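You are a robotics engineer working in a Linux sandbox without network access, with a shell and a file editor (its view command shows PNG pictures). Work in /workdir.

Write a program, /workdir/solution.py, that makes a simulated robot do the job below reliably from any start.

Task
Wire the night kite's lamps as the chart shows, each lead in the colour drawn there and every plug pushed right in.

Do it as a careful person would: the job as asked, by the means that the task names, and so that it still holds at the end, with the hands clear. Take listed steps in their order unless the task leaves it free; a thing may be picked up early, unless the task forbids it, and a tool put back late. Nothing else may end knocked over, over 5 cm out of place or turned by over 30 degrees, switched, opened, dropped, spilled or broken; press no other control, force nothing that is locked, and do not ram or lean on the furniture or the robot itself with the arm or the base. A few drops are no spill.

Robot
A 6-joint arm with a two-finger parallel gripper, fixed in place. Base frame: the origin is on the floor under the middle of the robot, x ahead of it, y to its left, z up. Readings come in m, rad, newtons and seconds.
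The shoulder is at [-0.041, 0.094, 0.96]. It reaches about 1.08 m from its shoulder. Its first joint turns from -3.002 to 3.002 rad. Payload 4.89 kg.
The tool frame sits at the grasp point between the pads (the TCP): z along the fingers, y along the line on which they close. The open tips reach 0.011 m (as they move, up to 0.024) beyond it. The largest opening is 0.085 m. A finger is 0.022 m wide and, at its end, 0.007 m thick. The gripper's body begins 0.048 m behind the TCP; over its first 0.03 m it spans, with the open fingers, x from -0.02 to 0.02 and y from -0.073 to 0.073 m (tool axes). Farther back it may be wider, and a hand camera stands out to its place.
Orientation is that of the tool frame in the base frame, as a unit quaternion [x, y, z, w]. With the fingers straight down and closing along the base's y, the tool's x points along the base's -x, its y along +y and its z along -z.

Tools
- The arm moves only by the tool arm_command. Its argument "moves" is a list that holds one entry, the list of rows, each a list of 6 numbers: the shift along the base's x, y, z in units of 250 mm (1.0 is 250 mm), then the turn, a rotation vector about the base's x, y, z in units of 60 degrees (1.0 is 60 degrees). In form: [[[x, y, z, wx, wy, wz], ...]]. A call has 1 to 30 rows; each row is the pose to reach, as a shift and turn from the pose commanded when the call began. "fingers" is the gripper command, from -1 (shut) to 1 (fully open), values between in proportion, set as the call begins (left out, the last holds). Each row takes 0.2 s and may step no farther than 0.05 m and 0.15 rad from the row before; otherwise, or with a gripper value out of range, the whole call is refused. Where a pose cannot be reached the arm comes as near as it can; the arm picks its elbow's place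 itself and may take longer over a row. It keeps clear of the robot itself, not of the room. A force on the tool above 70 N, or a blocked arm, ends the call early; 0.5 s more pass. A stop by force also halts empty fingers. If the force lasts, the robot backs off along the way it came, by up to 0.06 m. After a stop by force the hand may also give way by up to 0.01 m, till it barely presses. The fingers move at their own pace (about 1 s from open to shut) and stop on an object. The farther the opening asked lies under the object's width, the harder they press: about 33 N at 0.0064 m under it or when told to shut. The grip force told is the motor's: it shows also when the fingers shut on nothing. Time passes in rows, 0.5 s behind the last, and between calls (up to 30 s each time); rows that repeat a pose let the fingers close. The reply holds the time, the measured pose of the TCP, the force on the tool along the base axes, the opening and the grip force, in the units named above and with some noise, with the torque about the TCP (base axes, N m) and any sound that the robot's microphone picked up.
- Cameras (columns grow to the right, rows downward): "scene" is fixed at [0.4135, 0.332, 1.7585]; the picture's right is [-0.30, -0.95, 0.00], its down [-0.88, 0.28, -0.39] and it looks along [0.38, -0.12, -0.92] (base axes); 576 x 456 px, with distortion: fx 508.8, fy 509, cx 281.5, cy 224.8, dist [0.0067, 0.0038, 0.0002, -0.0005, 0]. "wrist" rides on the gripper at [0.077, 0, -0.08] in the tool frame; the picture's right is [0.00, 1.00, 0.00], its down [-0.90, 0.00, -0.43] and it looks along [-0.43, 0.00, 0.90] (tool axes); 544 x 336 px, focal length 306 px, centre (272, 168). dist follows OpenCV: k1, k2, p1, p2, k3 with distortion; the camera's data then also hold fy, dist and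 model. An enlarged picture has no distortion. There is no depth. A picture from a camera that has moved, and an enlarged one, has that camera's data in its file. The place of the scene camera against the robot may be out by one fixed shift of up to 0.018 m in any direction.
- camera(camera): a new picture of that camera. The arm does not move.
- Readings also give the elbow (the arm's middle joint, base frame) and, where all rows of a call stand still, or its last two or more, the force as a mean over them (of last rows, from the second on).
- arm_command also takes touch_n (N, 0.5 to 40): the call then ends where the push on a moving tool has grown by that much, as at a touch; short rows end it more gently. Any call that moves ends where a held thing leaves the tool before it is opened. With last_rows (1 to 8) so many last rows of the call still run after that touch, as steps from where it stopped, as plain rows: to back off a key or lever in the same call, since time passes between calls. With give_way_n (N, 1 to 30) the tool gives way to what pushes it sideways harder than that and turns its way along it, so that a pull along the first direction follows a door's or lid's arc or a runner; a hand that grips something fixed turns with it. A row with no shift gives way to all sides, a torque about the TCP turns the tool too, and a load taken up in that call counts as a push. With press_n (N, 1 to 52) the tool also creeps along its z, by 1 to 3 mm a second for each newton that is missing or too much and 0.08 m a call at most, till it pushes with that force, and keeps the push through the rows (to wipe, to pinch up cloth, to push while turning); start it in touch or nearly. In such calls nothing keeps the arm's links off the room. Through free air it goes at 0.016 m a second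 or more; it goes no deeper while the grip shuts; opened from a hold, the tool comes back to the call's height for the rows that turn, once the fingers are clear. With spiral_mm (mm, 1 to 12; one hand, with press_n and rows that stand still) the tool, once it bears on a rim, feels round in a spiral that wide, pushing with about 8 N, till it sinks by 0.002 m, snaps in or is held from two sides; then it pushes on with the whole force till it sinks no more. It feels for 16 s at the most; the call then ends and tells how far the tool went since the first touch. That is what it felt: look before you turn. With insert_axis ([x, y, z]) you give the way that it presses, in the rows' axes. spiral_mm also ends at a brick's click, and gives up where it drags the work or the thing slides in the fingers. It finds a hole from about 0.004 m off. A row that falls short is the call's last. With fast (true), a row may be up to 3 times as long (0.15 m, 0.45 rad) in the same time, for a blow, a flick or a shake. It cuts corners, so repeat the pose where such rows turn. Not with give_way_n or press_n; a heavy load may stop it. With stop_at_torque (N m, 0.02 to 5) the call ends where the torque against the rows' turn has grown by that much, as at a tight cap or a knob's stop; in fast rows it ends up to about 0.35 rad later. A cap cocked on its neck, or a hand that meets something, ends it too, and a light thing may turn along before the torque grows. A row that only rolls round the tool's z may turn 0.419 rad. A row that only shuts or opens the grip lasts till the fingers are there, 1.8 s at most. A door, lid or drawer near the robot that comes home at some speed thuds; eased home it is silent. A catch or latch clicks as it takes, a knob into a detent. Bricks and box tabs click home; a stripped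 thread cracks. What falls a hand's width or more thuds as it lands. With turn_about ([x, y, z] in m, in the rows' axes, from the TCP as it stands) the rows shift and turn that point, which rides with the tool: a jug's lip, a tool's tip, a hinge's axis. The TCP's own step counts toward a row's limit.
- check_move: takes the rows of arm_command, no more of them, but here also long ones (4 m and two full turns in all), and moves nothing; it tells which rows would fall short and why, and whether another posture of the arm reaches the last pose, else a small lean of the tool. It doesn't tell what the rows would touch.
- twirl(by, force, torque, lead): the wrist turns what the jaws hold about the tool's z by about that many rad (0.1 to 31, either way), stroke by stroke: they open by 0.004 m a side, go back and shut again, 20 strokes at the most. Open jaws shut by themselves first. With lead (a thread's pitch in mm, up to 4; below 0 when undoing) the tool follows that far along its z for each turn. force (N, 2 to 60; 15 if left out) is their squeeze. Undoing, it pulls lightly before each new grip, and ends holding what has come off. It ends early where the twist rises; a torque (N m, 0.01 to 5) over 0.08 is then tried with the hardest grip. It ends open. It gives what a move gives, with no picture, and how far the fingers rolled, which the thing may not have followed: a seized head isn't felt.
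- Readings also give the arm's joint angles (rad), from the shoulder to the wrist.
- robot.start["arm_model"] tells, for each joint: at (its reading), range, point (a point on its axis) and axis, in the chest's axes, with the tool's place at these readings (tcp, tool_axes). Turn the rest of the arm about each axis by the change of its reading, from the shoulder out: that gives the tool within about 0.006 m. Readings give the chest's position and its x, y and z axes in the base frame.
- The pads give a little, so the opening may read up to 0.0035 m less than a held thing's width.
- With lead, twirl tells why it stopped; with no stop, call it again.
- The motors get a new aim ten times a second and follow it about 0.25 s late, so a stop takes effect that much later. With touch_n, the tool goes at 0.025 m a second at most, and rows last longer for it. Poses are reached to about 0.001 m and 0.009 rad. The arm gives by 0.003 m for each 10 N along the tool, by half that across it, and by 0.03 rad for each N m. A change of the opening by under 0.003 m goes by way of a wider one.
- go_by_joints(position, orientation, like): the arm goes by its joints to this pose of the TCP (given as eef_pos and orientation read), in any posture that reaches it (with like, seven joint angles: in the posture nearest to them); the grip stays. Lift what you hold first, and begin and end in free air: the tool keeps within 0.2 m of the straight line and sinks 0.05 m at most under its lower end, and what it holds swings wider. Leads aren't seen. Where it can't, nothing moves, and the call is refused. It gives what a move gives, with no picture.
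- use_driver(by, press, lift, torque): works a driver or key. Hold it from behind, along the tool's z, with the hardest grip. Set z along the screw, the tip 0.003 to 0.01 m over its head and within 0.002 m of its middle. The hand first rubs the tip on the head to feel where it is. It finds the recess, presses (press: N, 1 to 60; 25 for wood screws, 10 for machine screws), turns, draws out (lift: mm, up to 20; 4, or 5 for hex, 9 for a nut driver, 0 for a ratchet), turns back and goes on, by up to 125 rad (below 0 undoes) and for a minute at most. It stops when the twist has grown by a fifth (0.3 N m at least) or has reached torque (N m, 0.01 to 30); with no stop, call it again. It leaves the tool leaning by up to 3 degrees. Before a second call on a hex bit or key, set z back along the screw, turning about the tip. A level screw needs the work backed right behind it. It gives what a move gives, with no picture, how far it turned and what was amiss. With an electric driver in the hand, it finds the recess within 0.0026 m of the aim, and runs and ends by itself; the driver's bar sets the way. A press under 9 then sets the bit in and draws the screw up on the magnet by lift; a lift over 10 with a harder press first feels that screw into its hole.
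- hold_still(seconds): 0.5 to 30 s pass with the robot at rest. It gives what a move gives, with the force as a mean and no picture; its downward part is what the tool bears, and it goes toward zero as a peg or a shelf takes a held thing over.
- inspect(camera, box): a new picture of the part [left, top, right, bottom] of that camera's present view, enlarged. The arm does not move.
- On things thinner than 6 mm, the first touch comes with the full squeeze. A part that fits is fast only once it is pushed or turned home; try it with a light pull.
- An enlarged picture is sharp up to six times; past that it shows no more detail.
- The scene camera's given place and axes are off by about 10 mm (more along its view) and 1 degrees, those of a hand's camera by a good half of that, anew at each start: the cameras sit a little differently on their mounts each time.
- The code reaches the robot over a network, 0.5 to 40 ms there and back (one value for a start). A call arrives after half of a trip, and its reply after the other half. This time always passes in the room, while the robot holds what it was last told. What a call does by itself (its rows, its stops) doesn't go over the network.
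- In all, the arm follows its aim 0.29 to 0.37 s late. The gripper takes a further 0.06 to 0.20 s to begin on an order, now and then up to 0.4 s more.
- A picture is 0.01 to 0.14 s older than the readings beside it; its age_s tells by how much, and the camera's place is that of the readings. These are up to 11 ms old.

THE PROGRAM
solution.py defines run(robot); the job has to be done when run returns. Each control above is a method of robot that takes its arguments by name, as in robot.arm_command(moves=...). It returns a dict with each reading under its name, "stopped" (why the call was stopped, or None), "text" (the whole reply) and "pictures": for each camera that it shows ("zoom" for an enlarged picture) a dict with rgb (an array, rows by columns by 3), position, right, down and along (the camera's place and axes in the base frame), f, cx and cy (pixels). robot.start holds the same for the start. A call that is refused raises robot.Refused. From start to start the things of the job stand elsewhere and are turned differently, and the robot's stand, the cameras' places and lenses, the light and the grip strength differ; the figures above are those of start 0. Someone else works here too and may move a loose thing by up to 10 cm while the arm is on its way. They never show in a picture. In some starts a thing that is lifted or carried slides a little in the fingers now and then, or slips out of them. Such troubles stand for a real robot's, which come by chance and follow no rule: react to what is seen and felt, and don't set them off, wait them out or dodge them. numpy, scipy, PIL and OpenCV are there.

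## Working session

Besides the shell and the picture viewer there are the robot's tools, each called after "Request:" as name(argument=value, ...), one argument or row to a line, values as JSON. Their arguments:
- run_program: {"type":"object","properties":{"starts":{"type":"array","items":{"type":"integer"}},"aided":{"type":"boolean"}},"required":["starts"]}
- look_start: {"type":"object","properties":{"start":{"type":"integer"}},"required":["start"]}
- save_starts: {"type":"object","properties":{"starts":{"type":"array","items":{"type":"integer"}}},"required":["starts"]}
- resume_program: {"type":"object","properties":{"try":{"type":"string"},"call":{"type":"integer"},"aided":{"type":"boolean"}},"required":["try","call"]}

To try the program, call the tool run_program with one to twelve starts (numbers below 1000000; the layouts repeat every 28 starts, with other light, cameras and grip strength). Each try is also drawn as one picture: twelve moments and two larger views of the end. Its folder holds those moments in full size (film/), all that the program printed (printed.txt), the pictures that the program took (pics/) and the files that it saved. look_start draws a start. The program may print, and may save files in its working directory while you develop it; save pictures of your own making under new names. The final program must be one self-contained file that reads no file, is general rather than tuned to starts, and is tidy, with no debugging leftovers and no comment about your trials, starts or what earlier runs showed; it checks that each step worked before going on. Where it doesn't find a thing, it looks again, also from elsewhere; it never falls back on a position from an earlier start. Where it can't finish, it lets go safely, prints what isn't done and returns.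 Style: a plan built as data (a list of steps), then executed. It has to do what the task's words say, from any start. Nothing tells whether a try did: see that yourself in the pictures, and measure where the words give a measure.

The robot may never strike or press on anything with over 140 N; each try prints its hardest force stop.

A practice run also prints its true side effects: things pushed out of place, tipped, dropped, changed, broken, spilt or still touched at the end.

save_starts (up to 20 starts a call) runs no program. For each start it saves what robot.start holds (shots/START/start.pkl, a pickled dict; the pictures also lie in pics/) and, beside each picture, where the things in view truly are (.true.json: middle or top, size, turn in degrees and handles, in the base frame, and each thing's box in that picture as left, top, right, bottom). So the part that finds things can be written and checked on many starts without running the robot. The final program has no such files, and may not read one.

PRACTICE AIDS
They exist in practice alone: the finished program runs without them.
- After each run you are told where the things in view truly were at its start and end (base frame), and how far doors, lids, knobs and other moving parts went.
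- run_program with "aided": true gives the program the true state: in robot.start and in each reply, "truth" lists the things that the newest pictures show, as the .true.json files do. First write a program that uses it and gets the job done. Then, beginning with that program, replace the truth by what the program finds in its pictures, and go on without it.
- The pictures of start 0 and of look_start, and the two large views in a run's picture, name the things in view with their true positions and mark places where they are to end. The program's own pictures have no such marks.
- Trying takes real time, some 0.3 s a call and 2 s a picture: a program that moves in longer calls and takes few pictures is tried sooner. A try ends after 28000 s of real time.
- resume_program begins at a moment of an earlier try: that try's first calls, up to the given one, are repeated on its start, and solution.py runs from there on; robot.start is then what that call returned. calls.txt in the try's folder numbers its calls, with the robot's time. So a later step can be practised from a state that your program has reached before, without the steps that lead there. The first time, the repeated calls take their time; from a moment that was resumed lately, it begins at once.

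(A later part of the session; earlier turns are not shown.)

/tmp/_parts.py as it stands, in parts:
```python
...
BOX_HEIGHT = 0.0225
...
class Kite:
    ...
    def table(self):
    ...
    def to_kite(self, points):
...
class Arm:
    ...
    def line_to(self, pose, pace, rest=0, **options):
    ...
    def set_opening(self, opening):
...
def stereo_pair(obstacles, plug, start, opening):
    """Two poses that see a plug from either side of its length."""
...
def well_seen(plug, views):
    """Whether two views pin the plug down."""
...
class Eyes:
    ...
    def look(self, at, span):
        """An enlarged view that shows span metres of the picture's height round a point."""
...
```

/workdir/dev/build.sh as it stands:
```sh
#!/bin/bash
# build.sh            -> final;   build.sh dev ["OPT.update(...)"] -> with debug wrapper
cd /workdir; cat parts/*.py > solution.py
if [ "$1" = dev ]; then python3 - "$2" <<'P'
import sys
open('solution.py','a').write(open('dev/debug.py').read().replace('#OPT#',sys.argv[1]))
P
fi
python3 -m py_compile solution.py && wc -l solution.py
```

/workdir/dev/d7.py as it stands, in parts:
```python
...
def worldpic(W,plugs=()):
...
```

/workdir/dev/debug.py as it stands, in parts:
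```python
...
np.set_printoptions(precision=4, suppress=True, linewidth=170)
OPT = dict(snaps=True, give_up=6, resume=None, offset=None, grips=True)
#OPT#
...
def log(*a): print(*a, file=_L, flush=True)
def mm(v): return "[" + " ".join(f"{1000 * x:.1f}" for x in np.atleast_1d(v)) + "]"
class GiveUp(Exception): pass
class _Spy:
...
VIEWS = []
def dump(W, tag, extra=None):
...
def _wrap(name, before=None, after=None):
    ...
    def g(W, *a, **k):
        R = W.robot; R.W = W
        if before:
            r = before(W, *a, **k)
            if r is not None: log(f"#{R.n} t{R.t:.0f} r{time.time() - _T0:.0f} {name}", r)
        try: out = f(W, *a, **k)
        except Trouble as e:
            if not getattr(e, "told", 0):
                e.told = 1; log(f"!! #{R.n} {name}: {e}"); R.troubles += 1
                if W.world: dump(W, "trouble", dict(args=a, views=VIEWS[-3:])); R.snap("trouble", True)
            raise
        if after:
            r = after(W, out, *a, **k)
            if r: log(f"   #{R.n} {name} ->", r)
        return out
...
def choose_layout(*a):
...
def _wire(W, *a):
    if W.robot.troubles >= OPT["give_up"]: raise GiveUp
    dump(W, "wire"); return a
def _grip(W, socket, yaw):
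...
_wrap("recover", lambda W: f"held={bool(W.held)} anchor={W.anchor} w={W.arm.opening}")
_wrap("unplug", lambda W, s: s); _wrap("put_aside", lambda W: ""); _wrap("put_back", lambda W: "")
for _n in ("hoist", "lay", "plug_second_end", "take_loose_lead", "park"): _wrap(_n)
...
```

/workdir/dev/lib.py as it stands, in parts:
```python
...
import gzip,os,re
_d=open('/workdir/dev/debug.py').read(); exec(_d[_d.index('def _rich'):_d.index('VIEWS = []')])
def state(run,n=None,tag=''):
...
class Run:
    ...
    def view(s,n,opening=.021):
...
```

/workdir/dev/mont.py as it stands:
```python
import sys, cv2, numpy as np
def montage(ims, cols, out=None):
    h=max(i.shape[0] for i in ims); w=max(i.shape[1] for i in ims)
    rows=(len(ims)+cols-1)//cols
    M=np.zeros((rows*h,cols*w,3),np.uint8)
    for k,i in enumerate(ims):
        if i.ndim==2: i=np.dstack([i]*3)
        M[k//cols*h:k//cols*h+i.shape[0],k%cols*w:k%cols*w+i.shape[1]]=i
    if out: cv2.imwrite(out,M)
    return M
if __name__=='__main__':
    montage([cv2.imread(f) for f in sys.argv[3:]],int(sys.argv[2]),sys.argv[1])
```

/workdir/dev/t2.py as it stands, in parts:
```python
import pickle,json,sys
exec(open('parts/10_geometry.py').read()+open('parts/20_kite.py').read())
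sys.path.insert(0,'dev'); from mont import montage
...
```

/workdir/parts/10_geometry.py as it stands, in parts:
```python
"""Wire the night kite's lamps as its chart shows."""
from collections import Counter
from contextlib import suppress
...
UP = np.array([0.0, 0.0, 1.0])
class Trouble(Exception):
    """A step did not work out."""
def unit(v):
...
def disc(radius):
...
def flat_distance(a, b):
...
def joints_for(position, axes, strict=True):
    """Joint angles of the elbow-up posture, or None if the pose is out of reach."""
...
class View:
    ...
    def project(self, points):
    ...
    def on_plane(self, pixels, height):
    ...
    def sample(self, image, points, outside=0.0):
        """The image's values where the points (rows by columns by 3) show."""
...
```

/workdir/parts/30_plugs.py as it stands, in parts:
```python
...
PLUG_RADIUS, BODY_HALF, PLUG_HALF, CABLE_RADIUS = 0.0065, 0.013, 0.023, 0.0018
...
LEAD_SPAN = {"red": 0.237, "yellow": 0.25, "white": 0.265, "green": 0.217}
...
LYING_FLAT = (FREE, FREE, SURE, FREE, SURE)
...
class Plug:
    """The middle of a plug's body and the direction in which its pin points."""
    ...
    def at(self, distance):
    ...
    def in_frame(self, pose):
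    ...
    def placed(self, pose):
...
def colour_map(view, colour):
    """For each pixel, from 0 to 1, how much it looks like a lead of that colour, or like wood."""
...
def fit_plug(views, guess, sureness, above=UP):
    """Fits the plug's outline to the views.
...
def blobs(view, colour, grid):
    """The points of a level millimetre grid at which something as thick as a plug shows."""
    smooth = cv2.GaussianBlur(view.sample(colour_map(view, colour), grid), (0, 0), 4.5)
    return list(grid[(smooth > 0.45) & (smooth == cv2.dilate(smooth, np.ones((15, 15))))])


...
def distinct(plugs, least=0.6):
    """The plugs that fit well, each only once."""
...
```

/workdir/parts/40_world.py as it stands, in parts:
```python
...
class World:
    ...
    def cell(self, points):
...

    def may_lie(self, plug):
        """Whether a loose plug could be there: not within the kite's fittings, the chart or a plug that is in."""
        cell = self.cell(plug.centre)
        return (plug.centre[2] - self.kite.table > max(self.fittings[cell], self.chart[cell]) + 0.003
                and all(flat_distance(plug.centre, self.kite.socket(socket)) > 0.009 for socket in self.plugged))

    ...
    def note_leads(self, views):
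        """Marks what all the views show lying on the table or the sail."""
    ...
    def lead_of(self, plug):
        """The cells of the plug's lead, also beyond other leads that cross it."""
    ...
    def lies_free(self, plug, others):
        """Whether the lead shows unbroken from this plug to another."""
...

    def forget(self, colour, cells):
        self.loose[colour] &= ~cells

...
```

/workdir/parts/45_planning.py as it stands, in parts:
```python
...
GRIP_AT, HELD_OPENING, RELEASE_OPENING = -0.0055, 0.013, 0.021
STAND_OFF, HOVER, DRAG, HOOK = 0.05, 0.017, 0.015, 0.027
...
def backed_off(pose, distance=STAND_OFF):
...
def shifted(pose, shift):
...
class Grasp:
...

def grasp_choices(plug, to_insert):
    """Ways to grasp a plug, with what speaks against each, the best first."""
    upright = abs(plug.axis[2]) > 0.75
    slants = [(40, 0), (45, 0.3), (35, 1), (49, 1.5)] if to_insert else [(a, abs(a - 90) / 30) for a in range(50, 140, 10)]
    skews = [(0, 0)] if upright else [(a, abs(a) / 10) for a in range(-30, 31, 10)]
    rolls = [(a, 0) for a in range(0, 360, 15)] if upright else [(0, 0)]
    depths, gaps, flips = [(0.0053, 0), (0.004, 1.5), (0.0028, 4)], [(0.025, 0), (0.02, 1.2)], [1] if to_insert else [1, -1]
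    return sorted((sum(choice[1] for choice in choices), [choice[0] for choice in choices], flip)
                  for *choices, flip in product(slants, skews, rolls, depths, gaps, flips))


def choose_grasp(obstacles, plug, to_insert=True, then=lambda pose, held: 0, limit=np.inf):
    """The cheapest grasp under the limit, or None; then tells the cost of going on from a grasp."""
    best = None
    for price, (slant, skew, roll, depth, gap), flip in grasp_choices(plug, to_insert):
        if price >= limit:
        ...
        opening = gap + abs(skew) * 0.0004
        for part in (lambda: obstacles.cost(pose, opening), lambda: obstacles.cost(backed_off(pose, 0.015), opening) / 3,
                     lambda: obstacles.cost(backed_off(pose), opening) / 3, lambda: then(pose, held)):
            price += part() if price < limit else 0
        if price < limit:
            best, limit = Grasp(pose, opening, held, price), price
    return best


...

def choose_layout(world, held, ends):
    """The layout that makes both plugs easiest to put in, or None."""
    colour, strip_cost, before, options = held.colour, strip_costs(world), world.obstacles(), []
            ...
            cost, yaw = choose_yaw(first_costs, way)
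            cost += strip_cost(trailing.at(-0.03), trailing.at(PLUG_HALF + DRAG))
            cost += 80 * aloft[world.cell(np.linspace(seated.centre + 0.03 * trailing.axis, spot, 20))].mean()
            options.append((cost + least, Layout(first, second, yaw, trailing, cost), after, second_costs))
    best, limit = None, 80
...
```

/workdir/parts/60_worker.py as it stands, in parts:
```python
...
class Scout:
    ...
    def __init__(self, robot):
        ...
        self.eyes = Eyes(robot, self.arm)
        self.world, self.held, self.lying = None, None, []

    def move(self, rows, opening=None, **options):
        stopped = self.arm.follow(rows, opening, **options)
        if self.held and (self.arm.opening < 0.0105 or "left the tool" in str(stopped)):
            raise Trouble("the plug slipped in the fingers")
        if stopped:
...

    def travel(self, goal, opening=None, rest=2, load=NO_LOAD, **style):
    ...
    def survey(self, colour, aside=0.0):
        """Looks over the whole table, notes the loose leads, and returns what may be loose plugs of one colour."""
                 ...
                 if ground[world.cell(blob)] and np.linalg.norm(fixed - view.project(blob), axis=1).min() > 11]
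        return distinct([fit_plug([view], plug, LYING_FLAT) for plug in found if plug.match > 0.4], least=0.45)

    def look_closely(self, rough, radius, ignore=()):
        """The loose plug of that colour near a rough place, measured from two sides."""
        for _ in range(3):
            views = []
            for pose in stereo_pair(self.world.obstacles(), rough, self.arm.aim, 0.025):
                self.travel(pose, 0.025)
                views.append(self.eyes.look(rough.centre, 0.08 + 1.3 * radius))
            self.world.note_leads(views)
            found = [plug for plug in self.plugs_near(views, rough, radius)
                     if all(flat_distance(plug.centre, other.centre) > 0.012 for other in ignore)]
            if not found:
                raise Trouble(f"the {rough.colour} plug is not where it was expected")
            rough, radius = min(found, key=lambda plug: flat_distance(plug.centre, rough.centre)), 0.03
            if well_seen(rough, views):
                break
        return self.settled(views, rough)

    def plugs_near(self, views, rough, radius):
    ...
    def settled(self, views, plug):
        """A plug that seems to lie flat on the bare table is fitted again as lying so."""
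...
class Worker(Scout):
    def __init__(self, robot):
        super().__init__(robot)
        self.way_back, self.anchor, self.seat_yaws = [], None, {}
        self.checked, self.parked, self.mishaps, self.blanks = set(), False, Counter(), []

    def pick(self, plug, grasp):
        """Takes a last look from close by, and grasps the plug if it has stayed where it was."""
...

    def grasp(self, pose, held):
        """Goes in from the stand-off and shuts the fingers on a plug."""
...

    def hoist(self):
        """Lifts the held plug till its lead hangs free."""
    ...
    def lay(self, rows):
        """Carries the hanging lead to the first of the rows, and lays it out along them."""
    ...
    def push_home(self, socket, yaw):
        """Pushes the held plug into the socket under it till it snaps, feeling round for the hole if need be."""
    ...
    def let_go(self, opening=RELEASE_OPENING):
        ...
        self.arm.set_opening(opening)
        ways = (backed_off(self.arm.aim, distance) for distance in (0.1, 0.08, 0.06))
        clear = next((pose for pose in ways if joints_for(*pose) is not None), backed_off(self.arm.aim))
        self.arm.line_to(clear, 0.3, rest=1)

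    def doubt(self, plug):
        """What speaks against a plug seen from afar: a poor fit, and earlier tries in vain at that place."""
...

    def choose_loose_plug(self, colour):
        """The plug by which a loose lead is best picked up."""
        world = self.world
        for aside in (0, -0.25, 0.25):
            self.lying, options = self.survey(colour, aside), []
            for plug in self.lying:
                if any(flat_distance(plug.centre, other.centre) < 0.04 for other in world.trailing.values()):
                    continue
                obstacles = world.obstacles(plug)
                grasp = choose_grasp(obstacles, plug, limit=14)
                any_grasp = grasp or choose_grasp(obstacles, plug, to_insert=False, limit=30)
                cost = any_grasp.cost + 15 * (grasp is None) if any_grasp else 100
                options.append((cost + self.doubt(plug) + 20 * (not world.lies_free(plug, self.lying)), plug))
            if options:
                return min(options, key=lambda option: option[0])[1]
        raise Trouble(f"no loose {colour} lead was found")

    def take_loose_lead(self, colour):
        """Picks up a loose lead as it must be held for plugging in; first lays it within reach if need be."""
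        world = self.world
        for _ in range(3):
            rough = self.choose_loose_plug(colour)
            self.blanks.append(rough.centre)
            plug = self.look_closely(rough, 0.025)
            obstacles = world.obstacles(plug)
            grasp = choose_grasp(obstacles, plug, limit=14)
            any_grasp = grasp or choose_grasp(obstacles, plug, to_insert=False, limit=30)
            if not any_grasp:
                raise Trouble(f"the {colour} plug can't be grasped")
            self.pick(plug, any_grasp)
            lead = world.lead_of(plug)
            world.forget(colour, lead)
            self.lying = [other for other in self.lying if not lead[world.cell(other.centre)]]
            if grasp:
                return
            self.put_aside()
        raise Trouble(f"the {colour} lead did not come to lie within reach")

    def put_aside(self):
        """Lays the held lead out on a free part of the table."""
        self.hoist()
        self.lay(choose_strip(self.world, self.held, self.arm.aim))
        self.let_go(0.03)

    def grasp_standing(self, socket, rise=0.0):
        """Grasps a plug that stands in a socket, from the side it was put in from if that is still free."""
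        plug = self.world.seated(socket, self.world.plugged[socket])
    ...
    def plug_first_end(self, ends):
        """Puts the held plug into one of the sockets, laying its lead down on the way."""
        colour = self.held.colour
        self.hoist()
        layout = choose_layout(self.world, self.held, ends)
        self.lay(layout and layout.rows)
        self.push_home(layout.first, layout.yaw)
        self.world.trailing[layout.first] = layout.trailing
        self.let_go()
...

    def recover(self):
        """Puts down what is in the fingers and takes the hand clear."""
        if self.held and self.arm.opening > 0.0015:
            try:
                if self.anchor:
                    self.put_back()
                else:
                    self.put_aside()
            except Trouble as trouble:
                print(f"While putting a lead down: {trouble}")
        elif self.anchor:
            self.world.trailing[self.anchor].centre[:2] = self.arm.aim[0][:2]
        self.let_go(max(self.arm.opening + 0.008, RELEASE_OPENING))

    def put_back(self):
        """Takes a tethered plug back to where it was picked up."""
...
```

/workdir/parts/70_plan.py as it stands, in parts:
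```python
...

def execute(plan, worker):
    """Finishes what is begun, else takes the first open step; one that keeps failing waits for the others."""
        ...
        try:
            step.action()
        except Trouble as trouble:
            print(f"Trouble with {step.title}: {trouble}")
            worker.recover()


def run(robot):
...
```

View /workdir/v/a.png

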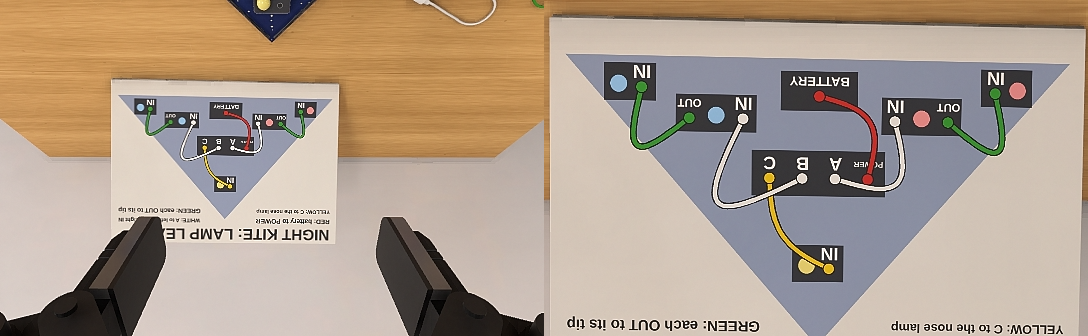

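```bash
cd /workdir && python3 - <<'E'
import re
def sub(f,a,b,n=1):
    s=open(f).read(); assert s.count(a)>=1,(f,a); assert n!=1 or s.count(a)==1,(f,a,s.count(a)); open(f,'w').write(s.replace(a,b))
P='parts/'
# blobs
sub(P+'30_plugs.py','''    smooth = cv2.GaussianBlur(view.sample(colour_map(view, colour), grid), (0, 0), 4.5)
    return list(grid[(smooth > 0.45) & (smooth == cv2.dilate(smooth, np.ones((15, 15))))])''',
'''    shown = view.sample(colour_map(view, colour), grid)
    smooth = cv2.GaussianBlur(shown, (0, 0), 4.5)
    peak = smooth - cv2.GaussianBlur(shown, (0, 0), 15)
    return list(grid[(smooth > 0.45) & (peak > 0.27) & (peak == cv2.dilate(peak, np.ones((15, 15))))])''')
# world
sub(P+'40_world.py','''    def forget(self, colour, cells):''','''    def cable_spots(self, colour):
        """Straight pieces of the loose cables of one colour, each given as a plug that might lie there."""
        labels = ndimage.label(cv2.dilate(np.uint8(self.loose[colour]), disc(3)))[0] * self.loose[colour]
        points, spots = self.grid[(labels > 0) & (np.bincount(labels.ravel())[labels] > 100)], []
        for socket in [socket for socket, plugged in self.plugged.items() if plugged == colour]:
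            reach = LEAD_SPAN[colour] * (1 if socket in self.trailing else 0.43)
            points = points[flat_distance(points, self.kite.socket(socket)) > reach]
        for point in points:
            piece = points[flat_distance(points, point) < 0.014]
            if len(piece) > 12 and all(flat_distance(point, spot.centre) > 0.009 for spot in spots):
                spreads, ways = np.linalg.eigh(np.cov(piece[:, :2].T))
                if spreads[0] < 0.0025 ** 2 and spreads[1] > 0.0065 ** 2:
                    spots.append(Plug(colour, piece.mean(0) + PLUG_RADIUS * UP, np.r_[ways[:, 1], 0]))
        return spots

    def forget(self, colour, cells):''')
# planning
sub(P+'45_planning.py',open(P+'45_planning.py').read().split('def grasp_choices')[1].split('def choose_grasp')[0],'''(plug, to_insert):
    """Ways to grasp a plug, with what speaks against each, the best first."""
    slants, flips, widest_skew = [(40, 0), (45, 0.3), (35, 1), (49, 1.5)], [(1, 0)], 30
    if not to_insert:
        slants = [(90 + lean, abs(lean) / 30) for lean in (0, 15, -15, 30, -30, 40, -40, 50, -50, 55, -55)]
        flips, widest_skew = [(1, 0), (-1, 0)], 40
    skews, rolls = [(skew, abs(skew) / 10) for skew in range(-widest_skew, widest_skew + 1, 10)], [(0, 0)]
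    if abs(plug.axis[2]) > 0.75:
        skews, rolls = [(0, 0)], [(roll, 0) for roll in range(0, 360, 15)]
    depths, gaps = [(0.0053, 0), (0.004, 1.5), (0.0028, 4)], [(0.025, 0), (0.02, 1.2), (0.017, 4)]
    return sorted((sum(price for _, price in choices), [value for value, _ in choices])
                  for choices in product(slants, skews, rolls, depths, gaps, flips))


''')
sub(P+'45_planning.py',"for price, (slant, skew, roll, depth, gap), flip in grasp_choices(plug, to_insert):","for price, (slant, skew, roll, depth, gap, flip) in grasp_choices(plug, to_insert):")
sub(P+'45_planning.py','''        for part in (lambda: obstacles.cost(pose, opening), lambda: obstacles.cost(backed_off(pose, 0.015), opening) / 3,
                     lambda: obstacles.cost(backed_off(pose), opening) / 3, lambda: then(pose, held)):
            price += part() if price < limit else 0
        if price < limit:
            best, limit = Grasp(pose, opening, held, price), price
    return best
''','''        for distance, weight in ((0, 1), (0.015, 0.33), (STAND_OFF, 0.33)):
            price += weight * obstacles.cost(backed_off(pose, distance), opening) if price < limit else 0
        price += then(pose, held) if price < limit else 0
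        if price < limit:
            best, limit = Grasp(pose, opening, held, price), price
    return best


def choose_cable_grasp(world, spots):
    """The best of the spots on a cable, and its grasp: near a plug, the other plug will come to lie apart."""
    obstacles, best, limit = world.obstacles(), None, 30
    for spot in spots:
        bodies = world.grid[cv2.erode(np.uint8(world.loose[spot.colour]), disc(2)) > 0]
        price = 100 * flat_distance(bodies, spot.centre).min(initial=0.12)
        grasp = choose_grasp(obstacles, spot, to_insert=False, limit=min(limit - price, 12))
        if grasp:
            best, limit = (spot, grasp), price + grasp.cost
    if best is None:
        raise Trouble("no cable lies so that it can be grasped")
    return best
''')
sub(P+'45_planning.py','''def choose_layout(world, held, ends):
    """The layout that makes both plugs easiest to put in, or None."""''','''def choose_layout(world, held, ends, tried):
    """The layout that makes both plugs easiest to put in, or None; it shuns spots that have been tried."""''')
sub(P+'45_planning.py','''            cost += strip_cost(trailing.at(-0.03), trailing.at(PLUG_HALF + DRAG))
            cost += 80''','''            cost += strip_cost(trailing.at(-0.03), trailing.at(PLUG_HALF + DRAG))
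            cost += 10 * sum(flat_distance(spot, earlier) < 0.07 for earlier in tried)
            cost += 80''')
# worker
W=P+'60_worker.py'
sub(W,"self.world, self.held, self.lying = None, None, []","self.world, self.held, self.held_width, self.lying = None, None, 0.0, []")
sub(W,'''        if self.held and (self.arm.opening < 0.0105 or "left the tool" in str(stopped)):
            raise Trouble("the plug slipped in the fingers")''','''        if self.held and (self.arm.opening < self.held_width - 0.0022 or "left the tool" in str(stopped)):
            raise Trouble("the lead slipped in the fingers")''')
sub(W,'''        return distinct([fit_plug([view], plug, LYING_FLAT) for plug in found if plug.match > 0.4], least=0.45)

    def look_closely(self, rough, radius, ignore=()):
        """The loose plug of that colour near a rough place, measured from two sides."""
        for _ in range(3):
            views = []
            for pose in stereo_pair(self.world.obstacles(), rough, self.arm.aim, 0.025):
                self.travel(pose, 0.025)
                views.append(self.eyes.look(rough.centre, 0.08 + 1.3 * radius))
            self.world.note_leads(views)
            found = [plug for plug in self.plugs_near(views, rough, radius)
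                     if all(flat_distance(plug.centre, other.centre) > 0.012 for other in ignore)]
            if not found:
                raise Trouble(f"the {rough.colour} plug is not where it was expected")
            rough, radius = min(found, key=lambda plug: flat_distance(plug.centre, rough.centre)), 0.03
            if well_seen(rough, views):
                break
        return self.settled(views, rough)
''','''        found = distinct([fit_plug([view], plug, LYING_FLAT) for plug in found if plug.match > 0.4], least=0.45)
        return [plug for plug in found if plug.match > 0.65 or not world.shows_on_box(view, plug.centre)]

    def look_from_two_sides(self, plug, span):
        views = []
        for pose in stereo_pair(self.world.obstacles(), plug, self.arm.aim, 0.025):
            self.travel(pose, 0.025)
            views.append(self.eyes.look(plug.centre, span))
        self.world.note_leads(views)
        return views

    def look_closely(self, rough, radius, ignore=()):
        """The loose plug of that colour near a rough place, measured from two sides."""
        for _ in range(3):
            views = self.look_from_two_sides(rough, 0.08 + 1.3 * radius)
            found = [plug for plug in self.plugs_near(views, rough, radius)
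                     if all(flat_distance(plug.centre, other.centre) > 0.012 for other in ignore)]
            if not found:
                raise Trouble(f"the {rough.colour} plug is not where it was expected")
            plug = min(found, key=lambda plug: flat_distance(plug.centre, rough.centre))
            as_expected = np.linalg.norm(plug.centre - rough.centre) < 0.006 and plug.axis @ rough.axis > 0.95
            if as_expected or well_seen(plug, views):
                break
            rough, radius = plug, 0.03
        return self.settled(views, plug)
''')
sub(P+'40_world.py','''    def may_lie(self, plug):''','''    def shows_on_box(self, view, point):
        """Whether the view has one of the kite's labelled boxes where the point shows."""
        return self.fittings[self.cell(view.on_plane(view.project(point), self.kite.table + BOX_HEIGHT))] > 0.02

    def may_lie(self, plug):''')
sub(W,'''        self.way_back, self.anchor, self.seat_yaws = [], None, {}''','''        self.way_back, self.anchor, self.seat_yaws, self.landings = [], None, {}, defaultdict(list)''')
sub(P+'10_geometry.py','from collections import Counter','from collections import Counter, defaultdict')
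sub(W,open(W).read().split('    def grasp(self')[1].split('    def hoist')[0],''', pose, held, thickness=2 * PLUG_RADIUS):
        """Goes in from the stand-off and shuts the fingers; for something thin they first feel for the table."""
        self.checked, self.parked = set(), False
        self.arm.line_to(backed_off(pose, 0.015), 0.4)
        self.arm.line_to(pose, 0.1, rest=1, touch_n=6)
        if np.linalg.norm(self.arm.pose[0] - pose[0]) > 0.0035:
            raise Trouble("the fingers met something on their way to a lead")
        if thickness < PLUG_RADIUS:
            self.arm.line_to(shifted(pose, -0.006 * UP), 0.015, touch_n=3)
        self.arm.set_opening(0)
        if not -0.0025 < self.arm.opening - thickness < 0.0012:
            raise Trouble(f"the fingers shut to {self.arm.opening * 1000:.1f} mm, not {thickness * 1000:.1f} mm")
        held = held.placed(pose).in_frame(self.arm.pose)
        self.held = Plug(held.colour, held.centre * [1, 0, 1], unit(held.axis * [1, 0, 1]))
        self.held_width, self.way_back = self.arm.opening, [pose]

''')
sub(W,'''        ways = (backed_off(self.arm.aim, distance) for distance in (0.1, 0.08, 0.06))
        clear = next((pose for pose in ways if joints_for(*pose) is not None), backed_off(self.arm.aim))
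        self.arm.line_to(clear, 0.3, rest=1)
''','''        obstacles, ways = self.world.obstacles(), [backed_off(self.arm.aim, distance) for distance in (0.1, 0.08, 0.06)]
        clear = next((pose for pose in ways if np.isfinite(obstacles.cost(pose, opening))), backed_off(self.arm.aim))
        self.arm.line_to(clear, 0.3, rest=1)
''')
sub(W,open(W).read().split('    def choose_loose_plug')[1].split('    def put_aside')[0],'''(self, colour):
        """The plug by which a loose lead is best picked up."""
        world = self.world
        for aside in (0, -0.25, 0.25):
            self.lying, options = self.survey(colour, aside), []
            for plug in self.lying:
                if all(flat_distance(plug.centre, other.centre) > 0.04 for other in world.trailing.values()):
                    grasp, fits = choose_any_grasp(world.obstacles(plug), plug)
                    cost = grasp.cost + 15 * (not fits) if grasp else 60
                    options.append((cost + self.doubt(plug) + 20 * (not world.lies_free(plug, self.lying)), plug))
            if options:
                return min(options, key=lambda option: option[0])[1]
        raise Trouble(f"no loose {colour} lead was found")

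    def note_taken(self, plug):
        lead = self.world.lead_of(plug)
        self.world.forget(plug.colour, lead)
        self.lying = [other for other in self.lying if not lead[self.world.cell(other.centre)]]

    def pick_cable(self, colour):
        """Picks a loose lead up by its cable."""
        world = self.world
        self.survey(colour)
        spots = [spot for spot in world.cable_spots(colour) if self.doubt(spot) == 0]
        rough, _ = choose_cable_grasp(world, spots)
        self.blanks.append(rough.centre)
        self.look_from_two_sides(rough, 0.13)
        spots = [spot for spot in world.cable_spots(colour) if flat_distance(spot.centre, rough.centre) < 0.04]
        spot, grasp = choose_cable_grasp(world, spots)
        self.travel(backed_off(grasp.pose), grasp.opening)
        self.grasp(grasp.pose, grasp.held, 2 * CABLE_RADIUS)
        self.note_taken(spot)

    def take_loose_lead(self, colour):
        """Picks up a loose lead as it must be held for plugging in; first lays it out elsewhere if need be."""
        self.mishaps[colour] += 1
        if self.mishaps[colour] % 3 == 0:
            self.pick_cable(colour)
            self.put_aside()
        for _ in range(3):
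            rough = self.choose_loose_plug(colour)
            self.blanks.append(rough.centre)
            plug = self.look_closely(rough, 0.025)
            grasp, fits = choose_any_grasp(self.world.obstacles(plug), plug)
            if grasp:
                self.pick(plug, grasp)
                self.note_taken(plug)
            else:
                self.pick_cable(colour)
            if fits:
                del self.mishaps[colour]
                return
            self.put_aside()
        raise Trouble(f"the {colour} lead did not come to lie within reach")

''')
sub(P+'45_planning.py','''def choose_cable_grasp(''','''def choose_any_grasp(obstacles, plug):
    """A grasp or None, and whether it holds the plug as it must be held for plugging in."""
    fitting = choose_grasp(obstacles, plug, limit=14)
    return fitting or choose_grasp(obstacles, plug, to_insert=False, limit=30), fitting is not None


def choose_cable_grasp(''')
sub(W,'''        colour = self.held.colour
        self.hoist()
        layout = choose_layout(self.world, self.held, ends)
        self.lay(layout and layout.rows)
        self.push_home(layout.first, layout.yaw)
''','''        self.hoist()
        layout = choose_layout(self.world, self.held, ends, self.landings[ends])
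        self.lay(layout and layout.rows)
        self.landings[ends].append(layout.trailing.centre)
        self.push_home(layout.first, layout.yaw)
''')
sub(W,open(W).read().split('    def recover(self')[1].split('    def put_back')[0],'''):
        """Puts down what is in the fingers and takes the hand clear."""
        try:
            if self.held and self.arm.opening > 0.0015:
                self.put_back() if self.anchor else self.put_aside()
            elif self.anchor:
                self.world.trailing[self.anchor].centre[:2] = self.arm.aim[0][:2]
        finally:
            self.let_go(max(self.arm.opening + 0.008, RELEASE_OPENING))

''')
sub(P+'70_plan.py','''        try:
            step.action()
        except Trouble as trouble:
            print(f"Trouble with {step.title}: {trouble}")
            worker.recover()
''','''        if not attempt(step.title, step.action):
            attempt("putting things down", worker.recover)
''')
sub(P+'70_plan.py','''def execute(plan''','''def attempt(title, action):
    try:
        action()
    except Exception as trouble:
        print(f"Trouble with {title}: {trouble}")
        return False
    return True


def execute(plan''')
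D='dev/debug.py'
sub(D,"class GiveUp(Exception): pass","class GiveUp(BaseException): pass")
sub(D,'''            raise
        if after:''','''            raise
        except Exception as e:
            if not getattr(e, "told", 0):
                e.told = 1; log("!! Error", traceback.format_exc()[-1500:]); R.troubles += 1; dump(W, "trouble", dict(args=a, views=VIEWS[-3:]))
            raise
        if after:''')
sub(D,'_wrap("unplug", lambda W, s: s);','_wrap("pick_cable", lambda W, c: c, lambda W, o, c: f"w{W.arm.opening} z{W.arm.pose[0][2]}"); _wrap("unplug", lambda W, s: s);')
sub(D,'OPT = dict(snaps=True, give_up=6, resume=None, offset=None, grips=True)','OPT = dict(snaps=True, give_up=8, resume=None, offset=None, grips=True, hang=0)')
E
dev/build.sh dev; cat > dev/e3.py <<'E'
exec(open('/workdir/dev/lib.py').read())
exec(open('/workdir/dev/d7.py').read().split("def worldpic")[1].split("if __name__")[0].join(["def worldpic",""]))
st=state('019_start20',130,'trouble'); w=Worker.__new__(Worker); w.__dict__.update(st['worker']); W=w.world
rough,radius=st['extra']['args'][:2]; views=st['extra']['views'][-2:]
t=time.time(); print(len(w.plugs_near(views,rough,radius)), time.time()-t)
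ims=[]
for run,n,c in (('019_start0',77,'white'),('019_start6',138,'yellow')):
    st=state(run,n,'trouble'); w=Worker.__new__(Worker); w.__dict__.update(st['worker']); W=w.world
    for p in w.lying[:2]:
        t=time.time(); g,f=choose_any_grasp(W.obstacles(p),p); print(run,W.kite.to_kite(p.centre),g and (round(g.cost,1),g.opening),f,round(time.time()-t,1))
    t=time.time(); sp=W.cable_spots(c); print(len(sp),time.time()-t)
    s,g=choose_cable_grasp(W,sp); print(W.kite.to_kite(s.centre),g.cost,g.opening,g.pose[1][:,2],time.time()-t)
    ims.append(worldpic(W,[s])[150:,:400])
montage(ims,2,'v/a.png')
E
timeout 550 python3 dev/e3.py
```

```text
1909 solution.py
0 1.2916758060455322
019_start0 [0.1021 0.223  0.0065] (np.float64(6.7), 0.041) False 0.5
019_start0 [0.1372 0.246  0.0065] None False 0.6
115 0.8672220706939697
[0.0906 0.2429 0.0065] 7.061597708151956 0.037000000000000005 [ 0.7794 -0.2522 -0.5736] 8.351643562316895
019_start6 [-0.0643  0.2672  0.0065] None False 1.7
019_start6 [-0.0879  0.2529  0.0065] (np.float64(9.6), 0.02) True 0.3
20 0.1093451976776123
[-0.1051  0.2829  0.0065] 0.9309999999999999 0.025 [-0.  0. -1.] 0.4232523441314697
```

View /workdir/v/a.png

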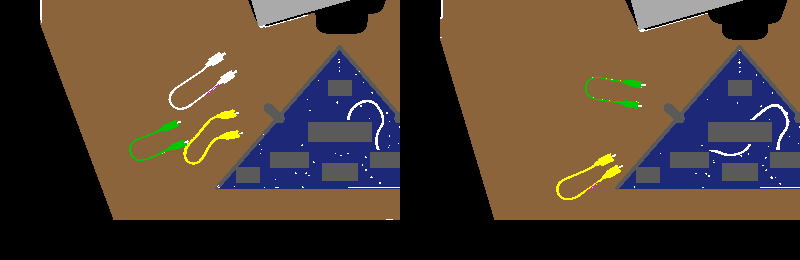

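```bash
cd /workdir && python3 - <<'E'
def sub(f,a,b,n=1):
    s=open(f).read(); assert s.count(a)==1,(f,a,s.count(a)); open(f,'w').write(s.replace(a,b))
sub('parts/40_world.py','''        labels = ndimage.label(cv2.dilate(np.uint8(self.loose[colour]), disc(3)))[0] * self.loose[colour]
''','''        cells = cv2.erode(np.uint8(self.table | (self.fittings > 0)), disc(4)) * self.loose[colour]
        labels = ndimage.label(cv2.dilate(cells, disc(3)))[0] * cells
''')
sub('dev/debug.py','''    dump(W, "wire"); return a''','''    if a[0] in OPT.get("cable", ()): OPT["cable"].remove(a[0]); W.mishaps[a[0]] = 2
    dump(W, "wire"); return a''')
E
dev/build.sh dev "OPT.update(cable=['yellow'])"
```

```text
1911 solution.py
```

Request:
run_program(
  starts=[28,34,1,2],
  aided=true,
)

```text
start 28: the program ran to its end; ended at 801 s after 355 calls; force stops 0; side effects: none; picture: runs/020_start28/film.png
truly, at the start (base frame, m): red lead middle [0.894, 0.061, 0.742]; red plug middle [0.875, 0.13, 0.746], turned 138.0 degrees; red plug middle [0.917, 0.129, 0.746], turned 75.0 degrees; yellow lead middle [0.754, 0.607, 0.742]; yellow plug middle [0.769, 0.544, 0.746], turned 19.0 degrees; yellow plug middle [0.81, 0.551, 0.746], turned -178.0 degrees; white lead middle [0.739, -0.027, 0.742]; white plug middle [0.686, 0.032, 0.746], turned -169.0 degrees; white plug middle [0.724, 0.05, 0.746], turned 67.0 degrees; white lead middle [0.858, 0.628, 0.742]; white plug middle [0.883, 0.553, 0.746], turned 73.0 degrees; white plug middle [0.918, 0.576, 0.746], turned -162.0 degrees; green lead middle [0.819, 0.006, 0.742]; green plug middle [0.81, 0.072, 0.746], turned 150.0 degrees; green plug middle [0.851, 0.064, 0.746], turned 14.0 degrees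; green lead middle [0.745, 0.717, 0.742]
truly, at the end (base frame, m): red lead middle [0.733, 0.378, 0.813]; red plug middle [0.781, 0.378, 0.775], turned 90.0 degrees; red plug middle [0.701, 0.33, 0.775], turned -17.0 degrees; yellow lead middle [0.843, 0.303, 0.802]; yellow plug middle [0.869, 0.341, 0.775], turned 108.0 degrees; yellow plug middle [0.781, 0.282, 0.775], turned -57.0 degrees; white lead middle [0.783, 0.272, 0.792]; white plug middle [0.724, 0.256, 0.775], turned 91.0 degrees; white plug middle [0.781, 0.314, 0.775], turned -1.0 degrees; white lead middle [0.745, 0.361, 0.781]; white plug middle [0.781, 0.346, 0.775], turned -140.0 degrees; white plug middle [0.724, 0.404, 0.775], turned 148.0 degrees; green lead middle [0.7, 0.188, 0.831]; green plug middle [0.724, 0.204, 0.775], turned 19.0 degrees; green plug middle [0.695, 0.158, 0.775], turned 179.0 degrees; green lead middle [0.704, 0.478, 0.789]
All leads are wired as the chart shows.

start 34: the program ran to its end; ended at 701 s after 328 calls; force stops 0; side effects: none; picture: runs/020_start34/film.png
truly, at the start (base frame, m): red lead middle [0.948, -0.071, 0.742]; red plug middle [0.908, -0.012, 0.746], turned 157.0 degrees; red plug middle [0.948, 0.001, 0.746], turned 107.0 degrees; yellow lead middle [0.575, 0.606, 0.742]; yellow plug middle [0.595, 0.532, 0.746], turned 46.0 degrees; yellow plug middle [0.631, 0.554, 0.746], turned -168.0 degrees; white lead middle [0.73, -0.019, 0.742]; white plug middle [0.683, 0.044, 0.746], turned -173.0 degrees; white plug middle [0.722, 0.059, 0.746], turned 61.0 degrees; white lead middle [0.798, 0.675, 0.742]; white plug middle [0.795, 0.596, 0.746], turned 50.0 degrees; white plug middle [0.836, 0.606, 0.746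], turned 179.0 degrees; green lead middle [0.784, 0.015, 0.742]; green plug middle [0.785, 0.081, 0.746], turned 140.0 degrees; green plug middle [0.825, 0.067, 0.746], turned 5.0 degrees; green lead middle [0.762, 0.555, 0.742]
truly, at the end (base frame, m): red lead middle [0.649, 0.323, 0.822]; red plug middle [0.681, 0.328, 0.775], turned -19.0 degrees; red plug middle [0.601, 0.28, 0.775], turned -37.0 degrees; yellow lead middle [0.709, 0.282, 0.804]; yellow plug middle [0.681, 0.232, 0.775], turned -119.0 degrees; yellow plug middle [0.769, 0.291, 0.775], turned 101.0 degrees; white lead middle [0.68, 0.216, 0.795]; white plug middle [0.624, 0.206, 0.775], turned 104.0 degrees; white plug middle [0.681, 0.264, 0.775], turned -49.0 degrees; white lead middle [0.643, 0.288, 0.798]; white plug middle [0.681, 0.296, 0.775], turned 110.0 degrees; white plug middle [0.624, 0.354, 0.775], turned 144.0 degrees; green lead middle [0.6, 0.138, 0.831]; green plug middle [0.624, 0.154, 0.775], turned 19.0 degrees; green plug middle [0.595, 0.108, 0.775], turned -174.0 degrees; green lead middle [0.602, 0.426, 0.832]
Trouble with the yellow lead from C to nose IN: the fingers shut to 6.8 mm, not 3.6 mm
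All leads are wired as the chart shows.

start 1: the program ran to its end; ended at 773 s after 356 calls; force stops 0; side effects: none; picture: runs/020_start1/film.png
truly, at the start (base frame, m): red lead middle [0.612, 0.109, 0.742]; red plug middle [0.59, 0.177, 0.746], turned 141.0 degrees; red plug middle [0.632, 0.178, 0.746], turned 77.0 degrees; yellow lead middle [0.473, 0.793, 0.742]; yellow plug middle [0.485, 0.717, 0.746], turned 40.0 degrees; yellow plug middle [0.523, 0.735, 0.746], turned -174.0 degrees; white lead middle [0.493, -0.056, 0.742]; white plug middle [0.481, 0.022, 0.746], turned 157.0 degrees; white plug middle [0.523, 0.017, 0.746], turned 33.0 degrees; white lead middle [0.719, 0.746, 0.742]; white plug middle [0.732, 0.668, 0.746], turned 65.0 degrees; white plug middle [0.77, 0.686, 0.746], turned -170.0 degrees; green lead middle [0.567, -0.023, 0.742]; green plug middle [0.561, 0.044, 0.746], turned 147.0 degrees; green plug middle [0.601, 0.034, 0.746], turned 11.0 degrees; green lead middle [0.594, 0.738, 0.742]
truly, at the end (base frame, m): red lead middle [0.537, 0.432, 0.805]; red plug middle [0.581, 0.429, 0.776], turned 87.0 degrees; red plug middle [0.501, 0.38, 0.775], turned -19.0 degrees; yellow lead middle [0.64, 0.346, 0.792]; yellow plug middle [0.669, 0.391, 0.775], turned 97.0 degrees; yellow plug middle [0.581, 0.332, 0.775], turned -49.0 degrees; white lead middle [0.58, 0.32, 0.789]; white plug middle [0.524, 0.306, 0.775], turned 96.0 degrees; white plug middle [0.581, 0.364, 0.775], turned -20.0 degrees; white lead middle [0.575, 0.438, 0.781]; white plug middle [0.524, 0.454, 0.775], turned 46.0 degrees; white plug middle [0.581, 0.396, 0.776], turned 165.0 degrees; green lead middle [0.502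, 0.239, 0.832]; green plug middle [0.524, 0.254, 0.775], turned 19.0 degrees; green plug middle [0.495, 0.208, 0.775], turned 147.0 degrees; green lead middle [0.538, 0.527, 0.82]
Trouble with the yellow lead from C to nose IN: the fingers shut to 7.4 mm, not 3.6 mm
All leads are wired as the chart shows.

start 2: the program ran to its end; ended at 875 s after 404 calls; force stops 0; side effects: none; picture: runs/020_start2/film.png
truly, at the start (base frame, m): red lead middle [0.788, 0.024, 0.742]; red plug middle [0.746, 0.082, 0.746], turned 158.0 degrees; red plug middle [0.786, 0.096, 0.746], turned 109.0 degrees; yellow lead middle [0.63, 0.607, 0.742]; yellow plug middle [0.582, 0.552, 0.746], turned -22.0 degrees; yellow plug middle [0.617, 0.53, 0.746], turned 138.0 degrees; white lead middle [0.537, -0.056, 0.742]; white plug middle [0.522, 0.021, 0.746], turned 161.0 degrees; white plug middle [0.563, 0.018, 0.746], turned 37.0 degrees; white lead middle [0.788, 0.645, 0.742]; white plug middle [0.781, 0.567, 0.746], turned 50.0 degrees; white plug middle [0.822, 0.574, 0.746], turned 175.0 degrees; green lead middle [0.664, -0.079, 0.742]; green plug middle [0.658, -0.013, 0.746], turned 147.0 degrees; green plug middle [0.699, -0.022, 0.746], turned 11.0 degrees; green lead middle [0.714, 0.682, 0.742]
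truly, at the end (base frame, m): red lead middle [0.586, 0.382, 0.806]; red plug middle [0.631, 0.378, 0.775], turned 89.0 degrees; red plug middle [0.551, 0.33, 0.775], turned -22.0 degrees; yellow lead middle [0.699, 0.289, 0.806]; yellow plug middle [0.719, 0.342, 0.775], turned 100.0 degrees; yellow plug middle [0.631, 0.282, 0.775], turned -139.0 degrees; white lead middle [0.585, 0.305, 0.796]; white plug middle [0.631, 0.314, 0.775], turned -41.0 degrees; white plug middle [0.574, 0.256, 0.775], turned 85.0 degrees; white lead middle [0.589, 0.336, 0.807]; white plug middle [0.631, 0.346, 0.775], turned 90.0 degrees; white plug middle [0.574, 0.404, 0.775], turned 123.0 degrees; green lead middle [0.587, 0.181, 0.816]; green plug middle [0.545, 0.158, 0.775], turned 98.0 degrees; green plug middle [0.574, 0.204, 0.775], turned 22.0 degrees; green lead middle [0.554, 0.47, 0.829]
Trouble with the white lead from A to left IN: the white plug is not as it was seen before
Trouble with the white lead from A to left IN: the fingers shut to 16.8 mm, not 13.0 mm
All leads are wired as the chart shows.
```

```bash
cd /workdir; dev/rep.sh 020; grep -h "pick_cable" runs/020_*/log.txt; grep -n -B6 -A6 "!!" runs/020_start2/log.txt | cut -c1-160; ls runs/020_start{34,1,2}/*trouble*
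```

```text
== 020_start1
   #103 look_closely -> white [97.4 158.5 9.4] az90 el-8 m0.86 err [-0.4 0.3 0.6] moved along [-30.9] aside [-13.3] daz30 (white, A, left IN)
      #129 heard=None row 7: touch F=[0.0, -0.8, 0.5] w=0.0248 
!! #130 pick_cable: the fingers shut to 7.4 mm, not 3.6 mm (yellow, C, nose IN)
      #197 heard=None row 12 touch F=[0.9, 0.9, -2.3] w=0.013 
      #198 heard=snap stopped in row 3: it sank and bears again, or is held from two sides; the commanded pose i F=[0.5, -0.5, -0.2] w=0.013 [-0.0005, 0.0016, -0.0036]
   #313 look_closely -> green [34.8 216.7 11.5] az84 el-25 m0.93 err [0.1 0.5 -0.3] moved along [-26.0] aside [-0.9] daz39 (green, left OUT, left tip IN)
END real 699 in calls 565 sim 773.2 plugged 12 troubles 1
relocations 2
== 020_start2
!! #105 look_closely: the white plug is not where it was expected (white, A, left IN)
   #115 look_closely -> white [-7.0 -200.3 28.2] az-98 el-21 m0.84 err [12.6 4.5 15.9] moved along [-5.0] aside [-27.2] daz-2 (white, A, left IN)
!! #118 pick: the white plug is not as it was seen before (white, A, left IN)
!! #136 pick: the fingers shut to 16.8 mm, not 13.0 mm (white, A, left IN)
   #162 in hand err [3.2 -7.9 -3.1] (white, A, left IN)
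      #163 heard=None row 10 touch F=[0.5, -0.2, 1.2] w=0.013 
      #164 heard=snap stopped in row 3: it sank and bears again, or is held from two sides; the commanded pose i F=[-0.1, -0.5, 1.6] w=0.013 [0.0025, -0.0066, -0.0096]
      #181 heard=None row 5: touch F=[0.0, 0.4, -0.5] w=0.0246 
END real 827 in calls 679 sim 874.9 plugged 12 troubles 3
relocations 3
== 020_start28
      #133 heard=None row 8: touch F=[0.1, 0.4, 0.3] w=0.0247 
   #177 in hand err [0.1 -0.2 3.9] (yellow, C, nose IN)
      #323 heard=None row 10 touch F=[-1.3, 0.5, 2.0] w=0.0131 
      #324 heard=snap stopped in row 3: it sank and bears again, or is held from two sides; the commanded pose i F=[0.4, -0.5, 2.4] w=0.0131 [-0.0004, -0.0014, -0.009]
   #337 look_at_seat -> B rise -1.0 err [-0.0 -0.1 0.6]
   #338 look_at_seat -> C rise -1.0 err [-0.0 -0.1 0.6]
   #342 look_at_seat -> left IN rise -1.2 err [-0.0 -0.1 0.6]
END real 739 in calls 605 sim 801.1 plugged 12 troubles 0
relocations 3
== 020_start34
      #130 heard=None row 7: touch F=[0.2, 0.2, -0.5] w=0.0248 
!! #131 pick_cable: the fingers shut to 6.8 mm, not 3.6 mm (yellow, C, nose IN)
   #171 in hand err [-1.2 -0.8 3.3] (yellow, C, nose IN)
      #172 heard=None row 7: touch F=[-0.3, 0.2, 0.8] w=0.013 
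      #173 heard=snap stopped in row 3: it sank and bears again, or is held from two sides; the commanded pose i F=[1.0, 2.1, -0.5] w=0.013 [-0.0002, -0.0008, -0.0091]
   #290 look_closely -> green [23.9 222.5 11.8] az93 el-28 m0.92 err ? moved along [-31.0] aside [-22.1] daz33 (green, left OUT, left tip IN)
END real 640 in calls 514 sim 701.4 plugged 12 troubles 1
relocations 1
#116 t248 r212 pick_cable yellow
!! #130 pick_cable: the fingers shut to 7.4 mm, not 3.6 mm
#168 t358 r337 pick_cable yellow
   #182 pick_cable -> w0.0023 z0.764
#119 t257 r222 pick_cable yellow
   #134 pick_cable -> w0.0015 z0.7663
#117 t250 r216 pick_cable yellow
!! #131 pick_cable: the fingers shut to 6.8 mm, not 3.6 mm
21-   #86 look_closely -> white [-144.7 90.2 8.4] az-92 el-5 m0.90 err [0.0 -0.9 0.1] moved along [0.5] aside [0.4] daz-0
22-   #91 pick -> phi40 yaw88 open25 cost0.0 w0.0126 grip33.6
23-   layout A yaw-100 way-60 cost7.9
24-   #97 in hand err [-0.1 0.4 -0.7]
25-   #98 push_home -> A yaw-100 off [0.1 -0.0 -0.8]
26-   #101 plug_first_end -> landed [13.2 -55.2 5.7]
27:!! #105 look_closely: the white plug is not where it was expected
28-   #111 survey -> w[19.5 -207.8] w[-90.6 -181.4]
29-   #115 look_closely -> white [-7.0 -200.3 28.2] az-98 el-21 m0.84 err [12.6 4.5 15.9] moved along [-5.0] aside [-27.2] daz-2
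30:!! #118 pick: the white plug is not as it was seen before
31-#119 t248 r233 recover held=False anchor=None w=0.025
32-#122 t253 r236 wire ('white', 'A', 'left IN')
33-   #127 survey -> w[-43.2 -192.2] w[-93.5 -181.5]
34-   #131 look_closely -> white [-42.8 -191.2 8.9] az-116 el-5 m0.87 err [-0.2 -0.3 0.7] moved along [-1.0] aside [-0.2] daz1
35:!! #136 pick: the fingers shut to 16.8 mm, not 13.0 mm
36-#137 t284 r261 recover held=False anchor=None w=0.0168
37-#140 t288 r265 wire ('white', 'A', 'left IN')
38-   #145 survey -> w[-90.7 -180.4]
39-   #150 survey -> w[-41.2 -188.6]
40-   #154 look_closely -> white [-40.5 -188.4 8.5] az-120 el-6 m0.88 err [0.2 -0.6 0.3] moved along [-0.5] aside [0.5] daz-0
41-   #159 pick -> phi40 yaw42 open33 cost7.5 w0.013 grip33.1
runs/020_start1/snap_131_trouble.jpg
runs/020_start1/state_130_trouble.pk
runs/020_start2/snap_106_trouble.jpg
runs/020_start2/snap_119_trouble.jpg
runs/020_start2/snap_137_trouble.jpg
runs/020_start2/state_105_trouble.pk
runs/020_start2/state_118_trouble.pk
runs/020_start2/state_136_trouble.pk
runs/020_start34/snap_132_trouble.jpg
runs/020_start34/state_131_trouble.pk
```

```bash
cd /workdir && cat > dev/land.py <<'E'
import glob,re,sys
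rows=[]
for f in sorted(sum([glob.glob(f'/workdir/runs/{p}_*/log.txt') for p in sys.argv[1:]],[])):
    L=open(f).read().splitlines(); cur=lay=None
    for i,l in enumerate(L):
        m=re.search(r"wire \('(\w+)'",l)
        if m: cur=m[1]
        m=re.search(r'layout (.*) yaw(\S+) way(\S+)',l)
        if m: lay=m.groups()
        m=re.search(r'landed \[(.*)\]',l)
        if m:
            nx=next((x for x in L[i+1:] if 'look_closely' in x),'')
            k=re.search(r'el(\S+) .*along \[(.*?)\] aside \[(.*?)\] daz(\S+)',nx)
            v=[float(x) for x in m[1].split()]
            rows.append((cur,lay[0],int(lay[1])-int(lay[2]),f"{f.split('/')[-2][4:]} way{lay[2]} land {v if abs(v[0])<200 else '?'} -> "+(' '.join(k.groups()) if k else 'LOST')))
for r in sorted(rows):
    if r[0] in('white','green'): print(*r)
print([r[3].split('->')[1] for r in rows if r[0] in('red','yellow')])
E
python3 dev/land.py 018 019 020; python3 dev/mont.py v/a.png 3 runs/020_start2/snap_{101_letgo,106_trouble,137_trouble}.jpg
```

```text
green left OUT -80 start20 way60 land ? -> y -43.6 -23.1 39
green left OUT -80 start6 way60 land ? -> y -14.0 -19.6 31
green left OUT -78 start0 way68 land ? -> y -38.9 -17.1 37
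green left OUT -70 start2 way60 land ? -> y 5.1 -3.7 -7
green left OUT -70 start34 way60 land ? -> y -31.0 -22.1 33
green left OUT -55 start1 way45 land ? -> y -26.0 -0.9 39
green left OUT -55 start21 way45 land ? -> y -30.6 -6.1 34
green left tip IN 13 start28 way7 land [-165.1, -299.1, 28.4] -> y -4.0 0.7 27
green right OUT 43 start1 way-23 land [9.1, 11.7, 5.3] -> y 9.1 11.4 -9
green right OUT 43 start2 way-23 land [-15.5, -1.6, 1.7] -> y -15.5 -2.6 -32
green right OUT 43 start20 way-23 land [4.6, 15.1, 5.6] -> y 4.8 15.0 -16
green right OUT 50 start0 way-30 land [-2.1, 16.7, 6.0] -> y -1.7 16.2 -22
green right OUT 50 start28 way-30 land [5.3, 16.5, 5.4] -> y 5.8 16.4 -18
green right OUT 50 start34 way-30 land [3.1, 18.3, 5.4] -> y 3.3 18.3 -20
green right OUT 50 start6 way-30 land [-4.1, 18.0, 5.6] -> y -3.7 18.0 -22
green right OUT 58 start21 way-38 land [-21.7, 21.6, 0.1] -> y -21.4 21.5 -23
white A -63 start28 way53 land [-5.1, 6.8, 0.4] -> y -4.0 6.5 -1
white A -60 start1 way60 land [-31.0, -13.8, 2.3] -> y -30.9 -13.3 30
white A -53 start21 way53 land [5.2, -5.4, 0.1] -> y 5.6 -5.5 4
white A -42 start20 way-38 land [-18.9, 39.2, 5.6] -> LOST
white A -42 start6 way-38 land [-25.0, -8.4, 5.6] -> y -24.6 -9.0 32
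white A -40 start2 way-60 land [13.2, -55.2, 5.7] -> LOST
white A -35 start34 way-45 land [6.2, -10.1, 2.4] -> y 7.0 -10.3 -17
white B 32 start34 way-82 land [-10.3, -0.3, 1.4] -> y -9.4 -1.0 -26
white B 32 start6 way-82 land [-6.4, -23.9, 0.6] -> y -5.6 -24.1 -23
white B 35 start2 way-75 land [13.8, 2.2, 5.7] -> y 13.9 1.8 7
white B 35 start20 way-75 land [-52.1, 130.3, 5.6] -> LOST
white B 38 start0 way-38 land [-8.7, -31.4, 1.0] -> y -8.8 -30.8 -24
white B 38 start28 way-38 land [-10.8, -18.8, 0.4] -> y -10.5 -18.7 -22
white B 40 start1 way-60 land [-12.4, -9.6, 0.3] -> y -11.7 -10.3 -21
white B 40 start21 way-60 land [-9.7, -5.4, 0.1] -> y -9.7 -5.4 -19
[' y -11.6 4.4 -31', ' y -20.4 -3.5 28', ' y 0.5 -2.1 -8', ' y 5.1 4.2 13', ' y 6.6 3.6 -12', ' y 8.2 -8.8 -9', ' y -27.1 -9.7 18', ' y -6.9 6.5 -9', ' y 2.7 2.8 13', ' y 0.4 -14.5 -21', ' y -3.5 0.8 12', ' y -8.3 -12.7 -31', ' y 3.7 6.1 13', ' y -3.9 13.8 19', ' y -23.4 -4.7 24']
```

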